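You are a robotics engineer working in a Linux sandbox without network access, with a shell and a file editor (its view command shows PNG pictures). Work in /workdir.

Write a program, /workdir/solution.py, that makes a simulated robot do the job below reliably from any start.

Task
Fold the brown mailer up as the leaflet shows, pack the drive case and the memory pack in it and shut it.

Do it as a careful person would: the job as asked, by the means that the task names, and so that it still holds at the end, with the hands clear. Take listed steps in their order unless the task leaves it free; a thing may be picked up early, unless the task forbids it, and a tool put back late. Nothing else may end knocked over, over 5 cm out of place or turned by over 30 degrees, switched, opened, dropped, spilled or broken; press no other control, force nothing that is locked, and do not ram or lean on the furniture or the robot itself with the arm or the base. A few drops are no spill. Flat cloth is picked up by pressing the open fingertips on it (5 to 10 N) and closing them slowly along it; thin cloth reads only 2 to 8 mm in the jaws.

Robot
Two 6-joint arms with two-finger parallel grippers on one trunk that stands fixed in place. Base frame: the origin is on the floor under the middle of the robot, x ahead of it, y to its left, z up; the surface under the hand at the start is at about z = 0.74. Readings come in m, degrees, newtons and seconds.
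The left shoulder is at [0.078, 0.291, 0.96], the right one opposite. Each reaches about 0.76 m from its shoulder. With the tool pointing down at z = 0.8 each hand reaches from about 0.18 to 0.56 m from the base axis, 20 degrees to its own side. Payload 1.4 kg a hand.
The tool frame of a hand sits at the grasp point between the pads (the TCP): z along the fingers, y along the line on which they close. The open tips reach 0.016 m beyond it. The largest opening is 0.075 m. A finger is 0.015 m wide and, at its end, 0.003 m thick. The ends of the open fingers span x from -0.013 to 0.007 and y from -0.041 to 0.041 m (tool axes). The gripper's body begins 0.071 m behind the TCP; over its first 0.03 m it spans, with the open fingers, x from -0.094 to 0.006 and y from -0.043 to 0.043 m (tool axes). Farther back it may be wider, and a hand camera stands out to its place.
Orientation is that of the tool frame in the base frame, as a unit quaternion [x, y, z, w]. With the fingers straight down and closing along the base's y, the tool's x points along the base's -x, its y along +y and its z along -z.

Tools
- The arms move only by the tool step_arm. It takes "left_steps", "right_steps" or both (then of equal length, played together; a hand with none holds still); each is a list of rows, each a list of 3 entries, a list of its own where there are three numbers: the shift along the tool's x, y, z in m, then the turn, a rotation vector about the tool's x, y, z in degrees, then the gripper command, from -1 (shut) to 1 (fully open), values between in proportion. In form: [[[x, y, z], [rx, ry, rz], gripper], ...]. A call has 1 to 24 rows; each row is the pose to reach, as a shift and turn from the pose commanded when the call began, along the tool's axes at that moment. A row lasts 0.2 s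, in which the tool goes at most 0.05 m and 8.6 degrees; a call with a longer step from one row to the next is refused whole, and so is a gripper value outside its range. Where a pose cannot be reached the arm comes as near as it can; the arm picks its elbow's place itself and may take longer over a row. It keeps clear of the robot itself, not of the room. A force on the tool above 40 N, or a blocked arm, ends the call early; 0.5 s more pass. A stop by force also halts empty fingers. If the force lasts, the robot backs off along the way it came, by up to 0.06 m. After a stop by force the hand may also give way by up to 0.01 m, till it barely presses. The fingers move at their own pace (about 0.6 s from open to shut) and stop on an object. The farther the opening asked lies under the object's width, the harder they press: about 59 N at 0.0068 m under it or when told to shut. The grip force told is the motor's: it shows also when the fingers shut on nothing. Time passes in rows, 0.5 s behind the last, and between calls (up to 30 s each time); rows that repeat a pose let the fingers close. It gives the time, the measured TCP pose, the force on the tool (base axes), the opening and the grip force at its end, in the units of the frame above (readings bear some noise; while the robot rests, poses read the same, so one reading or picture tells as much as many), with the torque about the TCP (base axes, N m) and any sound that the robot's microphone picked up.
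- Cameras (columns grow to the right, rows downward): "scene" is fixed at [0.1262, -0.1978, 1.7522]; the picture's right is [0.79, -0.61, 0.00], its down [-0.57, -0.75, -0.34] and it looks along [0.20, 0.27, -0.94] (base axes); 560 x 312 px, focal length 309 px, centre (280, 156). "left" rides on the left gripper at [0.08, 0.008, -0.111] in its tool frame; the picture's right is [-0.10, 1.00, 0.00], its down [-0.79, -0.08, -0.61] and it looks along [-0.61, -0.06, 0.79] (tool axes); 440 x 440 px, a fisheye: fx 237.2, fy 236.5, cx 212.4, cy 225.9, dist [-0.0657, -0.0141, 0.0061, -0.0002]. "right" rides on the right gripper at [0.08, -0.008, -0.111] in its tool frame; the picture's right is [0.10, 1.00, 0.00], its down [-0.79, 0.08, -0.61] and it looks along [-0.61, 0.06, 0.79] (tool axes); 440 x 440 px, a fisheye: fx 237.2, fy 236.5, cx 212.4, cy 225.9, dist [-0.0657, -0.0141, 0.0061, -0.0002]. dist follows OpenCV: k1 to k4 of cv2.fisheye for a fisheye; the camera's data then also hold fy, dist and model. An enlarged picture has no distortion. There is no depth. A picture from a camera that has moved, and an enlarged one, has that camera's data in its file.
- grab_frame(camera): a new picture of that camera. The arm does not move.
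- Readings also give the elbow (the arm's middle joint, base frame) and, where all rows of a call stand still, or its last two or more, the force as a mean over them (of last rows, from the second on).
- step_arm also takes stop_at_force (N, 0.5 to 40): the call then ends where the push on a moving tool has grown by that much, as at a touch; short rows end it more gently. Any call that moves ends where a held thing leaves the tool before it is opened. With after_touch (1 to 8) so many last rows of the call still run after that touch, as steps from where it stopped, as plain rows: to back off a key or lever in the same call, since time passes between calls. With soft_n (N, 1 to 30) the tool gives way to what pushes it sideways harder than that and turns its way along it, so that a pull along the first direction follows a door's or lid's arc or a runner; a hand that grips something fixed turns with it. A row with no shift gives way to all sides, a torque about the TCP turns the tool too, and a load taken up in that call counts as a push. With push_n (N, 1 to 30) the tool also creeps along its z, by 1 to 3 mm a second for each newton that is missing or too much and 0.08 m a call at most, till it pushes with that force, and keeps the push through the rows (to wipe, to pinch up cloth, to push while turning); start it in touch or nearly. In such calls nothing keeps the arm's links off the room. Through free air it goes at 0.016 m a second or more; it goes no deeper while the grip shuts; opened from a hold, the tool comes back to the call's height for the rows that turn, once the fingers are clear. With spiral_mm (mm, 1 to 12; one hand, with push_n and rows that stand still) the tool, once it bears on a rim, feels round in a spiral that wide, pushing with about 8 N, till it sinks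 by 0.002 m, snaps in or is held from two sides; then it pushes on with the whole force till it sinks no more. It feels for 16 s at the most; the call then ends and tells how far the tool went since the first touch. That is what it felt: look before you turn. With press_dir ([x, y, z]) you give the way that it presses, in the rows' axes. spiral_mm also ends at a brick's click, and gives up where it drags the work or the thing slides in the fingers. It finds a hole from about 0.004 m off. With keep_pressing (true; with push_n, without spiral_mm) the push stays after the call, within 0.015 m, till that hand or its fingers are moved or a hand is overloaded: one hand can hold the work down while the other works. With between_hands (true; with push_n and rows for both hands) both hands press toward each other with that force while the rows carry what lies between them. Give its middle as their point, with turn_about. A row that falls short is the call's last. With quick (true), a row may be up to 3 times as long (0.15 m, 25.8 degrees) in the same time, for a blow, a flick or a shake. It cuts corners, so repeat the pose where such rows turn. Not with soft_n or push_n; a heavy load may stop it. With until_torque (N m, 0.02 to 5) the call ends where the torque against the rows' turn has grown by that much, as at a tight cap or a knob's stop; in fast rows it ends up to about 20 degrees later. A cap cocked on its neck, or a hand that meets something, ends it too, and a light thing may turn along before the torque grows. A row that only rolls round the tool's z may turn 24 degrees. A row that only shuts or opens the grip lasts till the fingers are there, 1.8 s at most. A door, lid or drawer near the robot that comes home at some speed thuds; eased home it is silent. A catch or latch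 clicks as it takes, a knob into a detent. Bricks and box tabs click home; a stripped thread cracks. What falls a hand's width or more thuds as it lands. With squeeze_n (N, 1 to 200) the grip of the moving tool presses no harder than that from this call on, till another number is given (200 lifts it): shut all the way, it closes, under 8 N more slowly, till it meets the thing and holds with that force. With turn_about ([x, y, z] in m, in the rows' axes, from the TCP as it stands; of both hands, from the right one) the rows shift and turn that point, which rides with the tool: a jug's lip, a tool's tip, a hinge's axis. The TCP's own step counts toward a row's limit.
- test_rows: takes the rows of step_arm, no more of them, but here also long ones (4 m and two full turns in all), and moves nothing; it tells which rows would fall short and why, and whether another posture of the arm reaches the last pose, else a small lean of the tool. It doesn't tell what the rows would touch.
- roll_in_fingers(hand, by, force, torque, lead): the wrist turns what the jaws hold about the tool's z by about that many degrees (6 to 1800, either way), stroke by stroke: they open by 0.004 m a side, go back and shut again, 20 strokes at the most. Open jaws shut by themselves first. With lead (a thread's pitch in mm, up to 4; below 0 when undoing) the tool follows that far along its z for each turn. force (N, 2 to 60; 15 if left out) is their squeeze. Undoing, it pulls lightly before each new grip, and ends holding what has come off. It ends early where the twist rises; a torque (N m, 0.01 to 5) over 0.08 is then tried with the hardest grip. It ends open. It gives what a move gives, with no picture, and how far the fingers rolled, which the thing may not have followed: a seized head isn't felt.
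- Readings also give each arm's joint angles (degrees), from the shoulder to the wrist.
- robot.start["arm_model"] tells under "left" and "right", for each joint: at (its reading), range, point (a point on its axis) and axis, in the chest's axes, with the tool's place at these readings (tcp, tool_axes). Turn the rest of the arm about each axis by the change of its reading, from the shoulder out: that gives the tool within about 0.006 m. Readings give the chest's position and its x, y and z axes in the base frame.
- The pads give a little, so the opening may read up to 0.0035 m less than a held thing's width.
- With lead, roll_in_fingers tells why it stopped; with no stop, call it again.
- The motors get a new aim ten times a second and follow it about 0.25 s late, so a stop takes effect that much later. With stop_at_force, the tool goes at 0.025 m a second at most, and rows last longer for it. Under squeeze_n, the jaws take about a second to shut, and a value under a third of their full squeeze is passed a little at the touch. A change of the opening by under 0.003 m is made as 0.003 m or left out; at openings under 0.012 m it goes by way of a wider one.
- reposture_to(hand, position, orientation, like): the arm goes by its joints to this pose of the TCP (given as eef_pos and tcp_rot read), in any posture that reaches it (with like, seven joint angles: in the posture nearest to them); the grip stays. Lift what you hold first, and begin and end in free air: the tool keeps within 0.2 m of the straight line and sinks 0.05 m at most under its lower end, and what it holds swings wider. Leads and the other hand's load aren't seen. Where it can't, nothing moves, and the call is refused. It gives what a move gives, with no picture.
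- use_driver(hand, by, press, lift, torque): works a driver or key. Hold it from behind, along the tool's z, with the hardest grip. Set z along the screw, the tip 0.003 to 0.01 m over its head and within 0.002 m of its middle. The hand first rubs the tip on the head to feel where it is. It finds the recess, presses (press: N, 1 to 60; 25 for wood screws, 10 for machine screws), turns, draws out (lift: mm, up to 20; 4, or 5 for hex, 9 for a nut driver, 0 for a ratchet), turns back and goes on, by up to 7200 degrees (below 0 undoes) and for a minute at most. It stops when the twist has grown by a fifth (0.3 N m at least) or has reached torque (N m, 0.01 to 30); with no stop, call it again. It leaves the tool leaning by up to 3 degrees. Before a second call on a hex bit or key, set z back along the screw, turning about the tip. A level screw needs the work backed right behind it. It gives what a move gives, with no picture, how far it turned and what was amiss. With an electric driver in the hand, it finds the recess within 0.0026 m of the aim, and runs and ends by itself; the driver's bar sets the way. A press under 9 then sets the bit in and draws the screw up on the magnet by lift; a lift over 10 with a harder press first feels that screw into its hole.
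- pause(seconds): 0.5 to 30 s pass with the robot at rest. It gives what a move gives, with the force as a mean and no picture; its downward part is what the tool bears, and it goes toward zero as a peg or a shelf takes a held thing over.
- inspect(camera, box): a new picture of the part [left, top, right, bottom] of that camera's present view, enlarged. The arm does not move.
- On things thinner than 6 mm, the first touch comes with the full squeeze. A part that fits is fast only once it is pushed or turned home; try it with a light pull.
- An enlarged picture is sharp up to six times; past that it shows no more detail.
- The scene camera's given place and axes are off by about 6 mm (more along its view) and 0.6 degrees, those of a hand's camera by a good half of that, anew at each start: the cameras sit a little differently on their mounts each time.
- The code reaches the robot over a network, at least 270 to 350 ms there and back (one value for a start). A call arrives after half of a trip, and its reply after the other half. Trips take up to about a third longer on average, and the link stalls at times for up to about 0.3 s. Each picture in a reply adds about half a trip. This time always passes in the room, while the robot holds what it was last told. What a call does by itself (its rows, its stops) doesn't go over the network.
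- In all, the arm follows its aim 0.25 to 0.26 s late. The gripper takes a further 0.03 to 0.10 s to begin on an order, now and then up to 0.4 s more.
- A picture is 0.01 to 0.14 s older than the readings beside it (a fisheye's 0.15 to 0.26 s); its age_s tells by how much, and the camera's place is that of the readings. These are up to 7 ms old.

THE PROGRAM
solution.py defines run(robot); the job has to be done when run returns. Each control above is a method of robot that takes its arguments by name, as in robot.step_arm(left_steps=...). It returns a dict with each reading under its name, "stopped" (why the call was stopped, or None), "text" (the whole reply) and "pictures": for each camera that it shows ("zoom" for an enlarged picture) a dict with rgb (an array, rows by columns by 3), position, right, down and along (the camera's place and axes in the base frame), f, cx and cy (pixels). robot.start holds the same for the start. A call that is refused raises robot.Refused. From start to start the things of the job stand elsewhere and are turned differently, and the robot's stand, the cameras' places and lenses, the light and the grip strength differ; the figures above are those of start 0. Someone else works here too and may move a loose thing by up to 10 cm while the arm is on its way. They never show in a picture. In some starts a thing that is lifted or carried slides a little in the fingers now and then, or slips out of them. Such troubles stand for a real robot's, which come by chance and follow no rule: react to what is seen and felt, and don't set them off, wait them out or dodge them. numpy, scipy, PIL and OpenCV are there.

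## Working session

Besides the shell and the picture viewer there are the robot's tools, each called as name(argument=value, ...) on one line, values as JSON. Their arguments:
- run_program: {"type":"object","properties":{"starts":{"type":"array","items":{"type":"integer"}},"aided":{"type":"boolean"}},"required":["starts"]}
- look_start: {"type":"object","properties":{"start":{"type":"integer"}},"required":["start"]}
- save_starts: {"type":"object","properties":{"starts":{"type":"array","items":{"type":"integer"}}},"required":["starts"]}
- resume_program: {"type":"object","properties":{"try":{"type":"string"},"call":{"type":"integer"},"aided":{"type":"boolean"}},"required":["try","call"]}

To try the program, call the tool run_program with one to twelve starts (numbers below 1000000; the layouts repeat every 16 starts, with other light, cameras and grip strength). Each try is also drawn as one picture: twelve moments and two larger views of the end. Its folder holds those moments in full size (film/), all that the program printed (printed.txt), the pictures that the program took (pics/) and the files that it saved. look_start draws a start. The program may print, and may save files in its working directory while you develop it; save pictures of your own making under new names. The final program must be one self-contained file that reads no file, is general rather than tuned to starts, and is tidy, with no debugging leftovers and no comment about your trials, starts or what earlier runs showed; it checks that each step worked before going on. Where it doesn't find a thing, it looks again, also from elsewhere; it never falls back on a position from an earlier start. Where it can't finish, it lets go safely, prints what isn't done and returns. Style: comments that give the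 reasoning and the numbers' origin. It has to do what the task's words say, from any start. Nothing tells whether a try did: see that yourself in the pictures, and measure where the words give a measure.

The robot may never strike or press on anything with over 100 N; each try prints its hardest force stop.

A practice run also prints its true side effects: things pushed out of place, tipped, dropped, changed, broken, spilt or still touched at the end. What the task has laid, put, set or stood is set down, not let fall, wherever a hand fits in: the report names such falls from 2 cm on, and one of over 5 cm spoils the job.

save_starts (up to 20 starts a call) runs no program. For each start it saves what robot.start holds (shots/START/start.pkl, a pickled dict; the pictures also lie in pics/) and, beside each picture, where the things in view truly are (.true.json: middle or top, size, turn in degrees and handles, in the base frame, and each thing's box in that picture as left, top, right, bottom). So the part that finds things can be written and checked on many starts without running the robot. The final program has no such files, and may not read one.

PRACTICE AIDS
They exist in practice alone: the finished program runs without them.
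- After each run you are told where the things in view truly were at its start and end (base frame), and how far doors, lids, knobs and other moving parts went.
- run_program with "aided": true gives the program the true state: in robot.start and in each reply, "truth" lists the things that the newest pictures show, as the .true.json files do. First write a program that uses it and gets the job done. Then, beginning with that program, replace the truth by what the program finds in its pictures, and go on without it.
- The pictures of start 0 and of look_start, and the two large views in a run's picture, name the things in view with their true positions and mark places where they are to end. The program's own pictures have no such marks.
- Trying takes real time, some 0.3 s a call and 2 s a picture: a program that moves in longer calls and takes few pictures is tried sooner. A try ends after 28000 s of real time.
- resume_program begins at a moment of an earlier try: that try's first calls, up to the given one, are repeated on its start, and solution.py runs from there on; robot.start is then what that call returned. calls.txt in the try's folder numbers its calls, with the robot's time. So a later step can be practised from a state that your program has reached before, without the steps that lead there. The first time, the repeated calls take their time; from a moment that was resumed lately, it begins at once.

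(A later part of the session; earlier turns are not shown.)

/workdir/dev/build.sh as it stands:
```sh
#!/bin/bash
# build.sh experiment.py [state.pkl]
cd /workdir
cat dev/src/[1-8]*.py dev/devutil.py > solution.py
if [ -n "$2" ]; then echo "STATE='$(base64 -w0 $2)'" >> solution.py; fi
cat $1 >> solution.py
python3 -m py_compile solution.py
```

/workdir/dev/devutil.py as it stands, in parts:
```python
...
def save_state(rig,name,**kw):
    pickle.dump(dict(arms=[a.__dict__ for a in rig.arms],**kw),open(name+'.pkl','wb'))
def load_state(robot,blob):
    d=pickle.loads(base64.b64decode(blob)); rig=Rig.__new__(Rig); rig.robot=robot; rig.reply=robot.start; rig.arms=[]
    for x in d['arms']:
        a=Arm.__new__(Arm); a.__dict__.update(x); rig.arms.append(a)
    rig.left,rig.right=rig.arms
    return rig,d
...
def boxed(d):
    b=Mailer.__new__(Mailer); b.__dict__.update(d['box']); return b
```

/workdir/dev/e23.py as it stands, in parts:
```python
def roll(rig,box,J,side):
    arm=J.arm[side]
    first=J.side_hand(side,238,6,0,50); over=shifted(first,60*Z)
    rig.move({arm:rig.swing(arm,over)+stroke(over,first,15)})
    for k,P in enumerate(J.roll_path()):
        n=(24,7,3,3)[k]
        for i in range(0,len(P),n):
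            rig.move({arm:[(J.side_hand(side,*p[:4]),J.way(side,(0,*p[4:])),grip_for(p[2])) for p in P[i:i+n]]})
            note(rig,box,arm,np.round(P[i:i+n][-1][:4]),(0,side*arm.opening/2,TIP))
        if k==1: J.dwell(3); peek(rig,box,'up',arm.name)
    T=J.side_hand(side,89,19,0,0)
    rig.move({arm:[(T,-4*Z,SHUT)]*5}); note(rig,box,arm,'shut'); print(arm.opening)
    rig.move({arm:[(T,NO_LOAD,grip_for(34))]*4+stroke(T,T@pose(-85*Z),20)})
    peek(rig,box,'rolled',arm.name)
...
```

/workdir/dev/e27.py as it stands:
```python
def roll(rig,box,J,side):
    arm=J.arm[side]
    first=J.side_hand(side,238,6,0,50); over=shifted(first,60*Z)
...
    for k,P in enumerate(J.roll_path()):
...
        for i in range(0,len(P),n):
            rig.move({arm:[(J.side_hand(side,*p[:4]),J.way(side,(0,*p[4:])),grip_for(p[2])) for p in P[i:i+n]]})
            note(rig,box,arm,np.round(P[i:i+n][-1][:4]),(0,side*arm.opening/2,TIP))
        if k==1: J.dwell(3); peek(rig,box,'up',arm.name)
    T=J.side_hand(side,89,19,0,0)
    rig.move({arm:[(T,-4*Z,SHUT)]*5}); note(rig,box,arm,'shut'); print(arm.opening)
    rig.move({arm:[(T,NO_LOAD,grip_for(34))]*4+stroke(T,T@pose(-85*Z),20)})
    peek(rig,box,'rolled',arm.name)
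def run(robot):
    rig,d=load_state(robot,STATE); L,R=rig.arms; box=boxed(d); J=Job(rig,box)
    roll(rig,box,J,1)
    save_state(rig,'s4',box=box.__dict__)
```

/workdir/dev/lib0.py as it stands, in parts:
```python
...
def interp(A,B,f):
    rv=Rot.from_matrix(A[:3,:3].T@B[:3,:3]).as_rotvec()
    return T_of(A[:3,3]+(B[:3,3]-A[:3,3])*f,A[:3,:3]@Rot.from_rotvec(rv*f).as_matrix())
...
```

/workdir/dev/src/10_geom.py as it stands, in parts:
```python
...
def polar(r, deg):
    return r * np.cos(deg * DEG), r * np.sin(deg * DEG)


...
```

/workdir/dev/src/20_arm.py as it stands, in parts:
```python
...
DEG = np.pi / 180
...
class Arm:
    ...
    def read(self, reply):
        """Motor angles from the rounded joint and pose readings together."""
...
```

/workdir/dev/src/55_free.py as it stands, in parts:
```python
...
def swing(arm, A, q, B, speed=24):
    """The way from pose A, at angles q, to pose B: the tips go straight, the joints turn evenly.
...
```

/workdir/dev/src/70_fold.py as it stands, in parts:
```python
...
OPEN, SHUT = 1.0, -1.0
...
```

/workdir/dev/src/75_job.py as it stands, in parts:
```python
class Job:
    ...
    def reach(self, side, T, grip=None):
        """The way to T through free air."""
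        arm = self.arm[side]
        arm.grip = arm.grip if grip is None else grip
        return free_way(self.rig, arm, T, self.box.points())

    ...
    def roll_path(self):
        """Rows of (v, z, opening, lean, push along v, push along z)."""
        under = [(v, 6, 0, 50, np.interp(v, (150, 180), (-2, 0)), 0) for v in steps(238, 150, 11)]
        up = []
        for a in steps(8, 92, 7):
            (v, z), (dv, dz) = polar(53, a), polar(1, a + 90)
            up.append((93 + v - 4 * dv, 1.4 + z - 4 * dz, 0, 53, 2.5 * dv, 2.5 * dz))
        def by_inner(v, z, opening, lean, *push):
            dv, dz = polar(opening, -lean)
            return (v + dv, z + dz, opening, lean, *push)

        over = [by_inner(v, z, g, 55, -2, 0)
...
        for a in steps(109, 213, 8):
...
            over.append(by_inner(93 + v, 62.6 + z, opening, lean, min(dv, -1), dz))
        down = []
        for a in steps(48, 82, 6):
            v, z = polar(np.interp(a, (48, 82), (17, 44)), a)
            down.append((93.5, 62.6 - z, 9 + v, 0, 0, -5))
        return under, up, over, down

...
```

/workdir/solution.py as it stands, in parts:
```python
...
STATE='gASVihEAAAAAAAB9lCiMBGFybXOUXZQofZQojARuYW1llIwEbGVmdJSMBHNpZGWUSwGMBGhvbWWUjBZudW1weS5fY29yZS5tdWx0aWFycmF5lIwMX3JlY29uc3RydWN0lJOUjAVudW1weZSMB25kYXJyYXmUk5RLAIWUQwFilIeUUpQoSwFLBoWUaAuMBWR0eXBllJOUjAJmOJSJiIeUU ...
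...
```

```bash
cd /workdir
tail -1 runs/046_start3/calls.txt; head -16 runs/046_start3/printed.txt | cut -c1-150
python3 - <<'EOF'
p='/workdir/dev/src/75_job.py'; s=open(p).read()
s=s.replace("((96, 60, 6), (96, 67, 13), (94, 73, 20), (90, 78, 25), (86, 83, 28))]","((96, 60, 6), (96, 67, 13), (94, 72, 19), (91, 76, 23), (87, 79, 25))]")
s=s.replace("(v, z), lean = polar(22, a), np.interp(a, (140, 213), (55, 0))","(v, z), lean = polar(np.interp(a, (109, 213), (17, 23)), a), np.interp(a, (140, 213), (55, 0))")
s=s.replace("opening = 28 if a < 150 else (0.5 - v) / np.cos(lean * DEG)","opening = 25 if a < 150 else (0.5 - v) / np.cos(lean * DEG)")
s=s.replace("np.interp(a, (109, 125), (3, 5.5))","np.interp(a, (109, 125), (4, 6.5))")
open(p,'w').write(s)
s=open('dev/e23.py').read()
r=s[:s.index('def run')].replace("rig.swing(arm,over)","J.reach(side,over,SHUT)").replace("n=(24,7,3,3)[k]","n=(24,14,2,2)[k]")
open('dev/e27.py','w').write(r+'''def run(robot):
    rig,d=load_state(robot,STATE); L,R=rig.arms; box=boxed(d); J=Job(rig,box)
    roll(rig,box,J,1)
    save_state(rig,'s4',box=box.__dict__)
''')
EOF
dev/build.sh dev/e27.py runs/046_start3/s3.pkl
```

```text
123 305.6 s grab_frame
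   hold [ 12.5 -20.9  -2.9] [ 0.2  0.1 24.2] [385 -4 741 y-10 t0] front=31 back=27 topL=6 innerL=27 feR=1
   138 [-22.1  54.5  34.7] [-4.5  0.4  5.6] [385 -4 741 y-10 t0] front=137 back=27 feL=-4 topL=6 innerL=27 feR=-4
   7.5 0.9 [-21.4  54.8  34.1] [-5.1  0.5  5.5] [385 -4 741 y-10 t0] front=138 back=27 feL=-6 topL=6 innerL=27 feR=-6
   8.5 1.7 [-20.8  54.9  33.6] [-6.2  0.1  5.7] [385 -4 741 y-10 t0] front=138 back=27 feL=-7 topL=6 innerL=27 feR=-7
   9.5 3.2 [-19.7  55.   32.5] [-6.   0.6  5.9] [385 -4 741 y-10 t0] front=140 back=27 feL=-11 topL=6 innerL=27 feR=-11
   10.5 3.5 [-19.5  55.3  32.4] [-7.1 -0.7  6.1] [385 -4 741 y-10 t0] front=140 back=27 feL=-11 topL=6 innerL=27 feR=-11
   11.5 4.2 [-19.   55.4  31.8] [-6.6 -0.4  7.4] [385 -4 741 y-10 t0] front=141 back=27 feL=-13 topL=6 innerL=27 feR=-13
   12.5 4.8 [-18.5  55.6  31.5] [-6.3 -0.2  6.7] [385 -4 741 y-10 t0] front=142 back=27 feL=-14 topL=6 innerL=27 feR=-14
   13.5 5.5 [-17.9  55.6  31.1] [-7.1 -0.2  8.1] [385 -4 741 y-10 t0] front=142 back=27 feL=-16 topL=6 innerL=27 feR=-16
   14.5 5.9 [-17.4  55.8  30.9] [-7.9 -0.7  7.3] [385 -4 741 y-10 t0] front=143 back=27 feL=-18 topL=6 innerL=27 feR=-18
   15.5 7.7 [-15.1  56.8  30.6] [-8.3 -0.4  8.2] [385 -4 741 y-10 t0] front=145 back=27 feL=-22 topL=6 innerL=27 feR=-22
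   138 [-15.3  56.6  30.7] [-8.1 -1.5  7.6] [385 -4 741 y-10 t0] front=145 back=27 feL=-23 topL=6 innerL=27 feR=-23
front [374.7  -2.2  -9.9] [385 -4 741 y-10 t0] front=86 back=27 feL=-10 topL=6 innerL=27 feR=-10
   hold [ -2.6 147.1  -2.2] [ 1.6 -0.1 24.7] [385 -4 742 y-10 t0] front=86 feL=-10 topL=6 innerL=27
held [374.7  -2.3 -10. ] [385 -4 742 y-10 t0] front=86 feL=-10 topL=6 innerL=27
   138 [  2.3 -46.6  52.1] [2.3 0.9 4.7] [385 -4 742 y-10 t0] back=138 lid=6 feL=-10 beL=-4 topL=6 innerL=27 feR=-10 beR=-4
```

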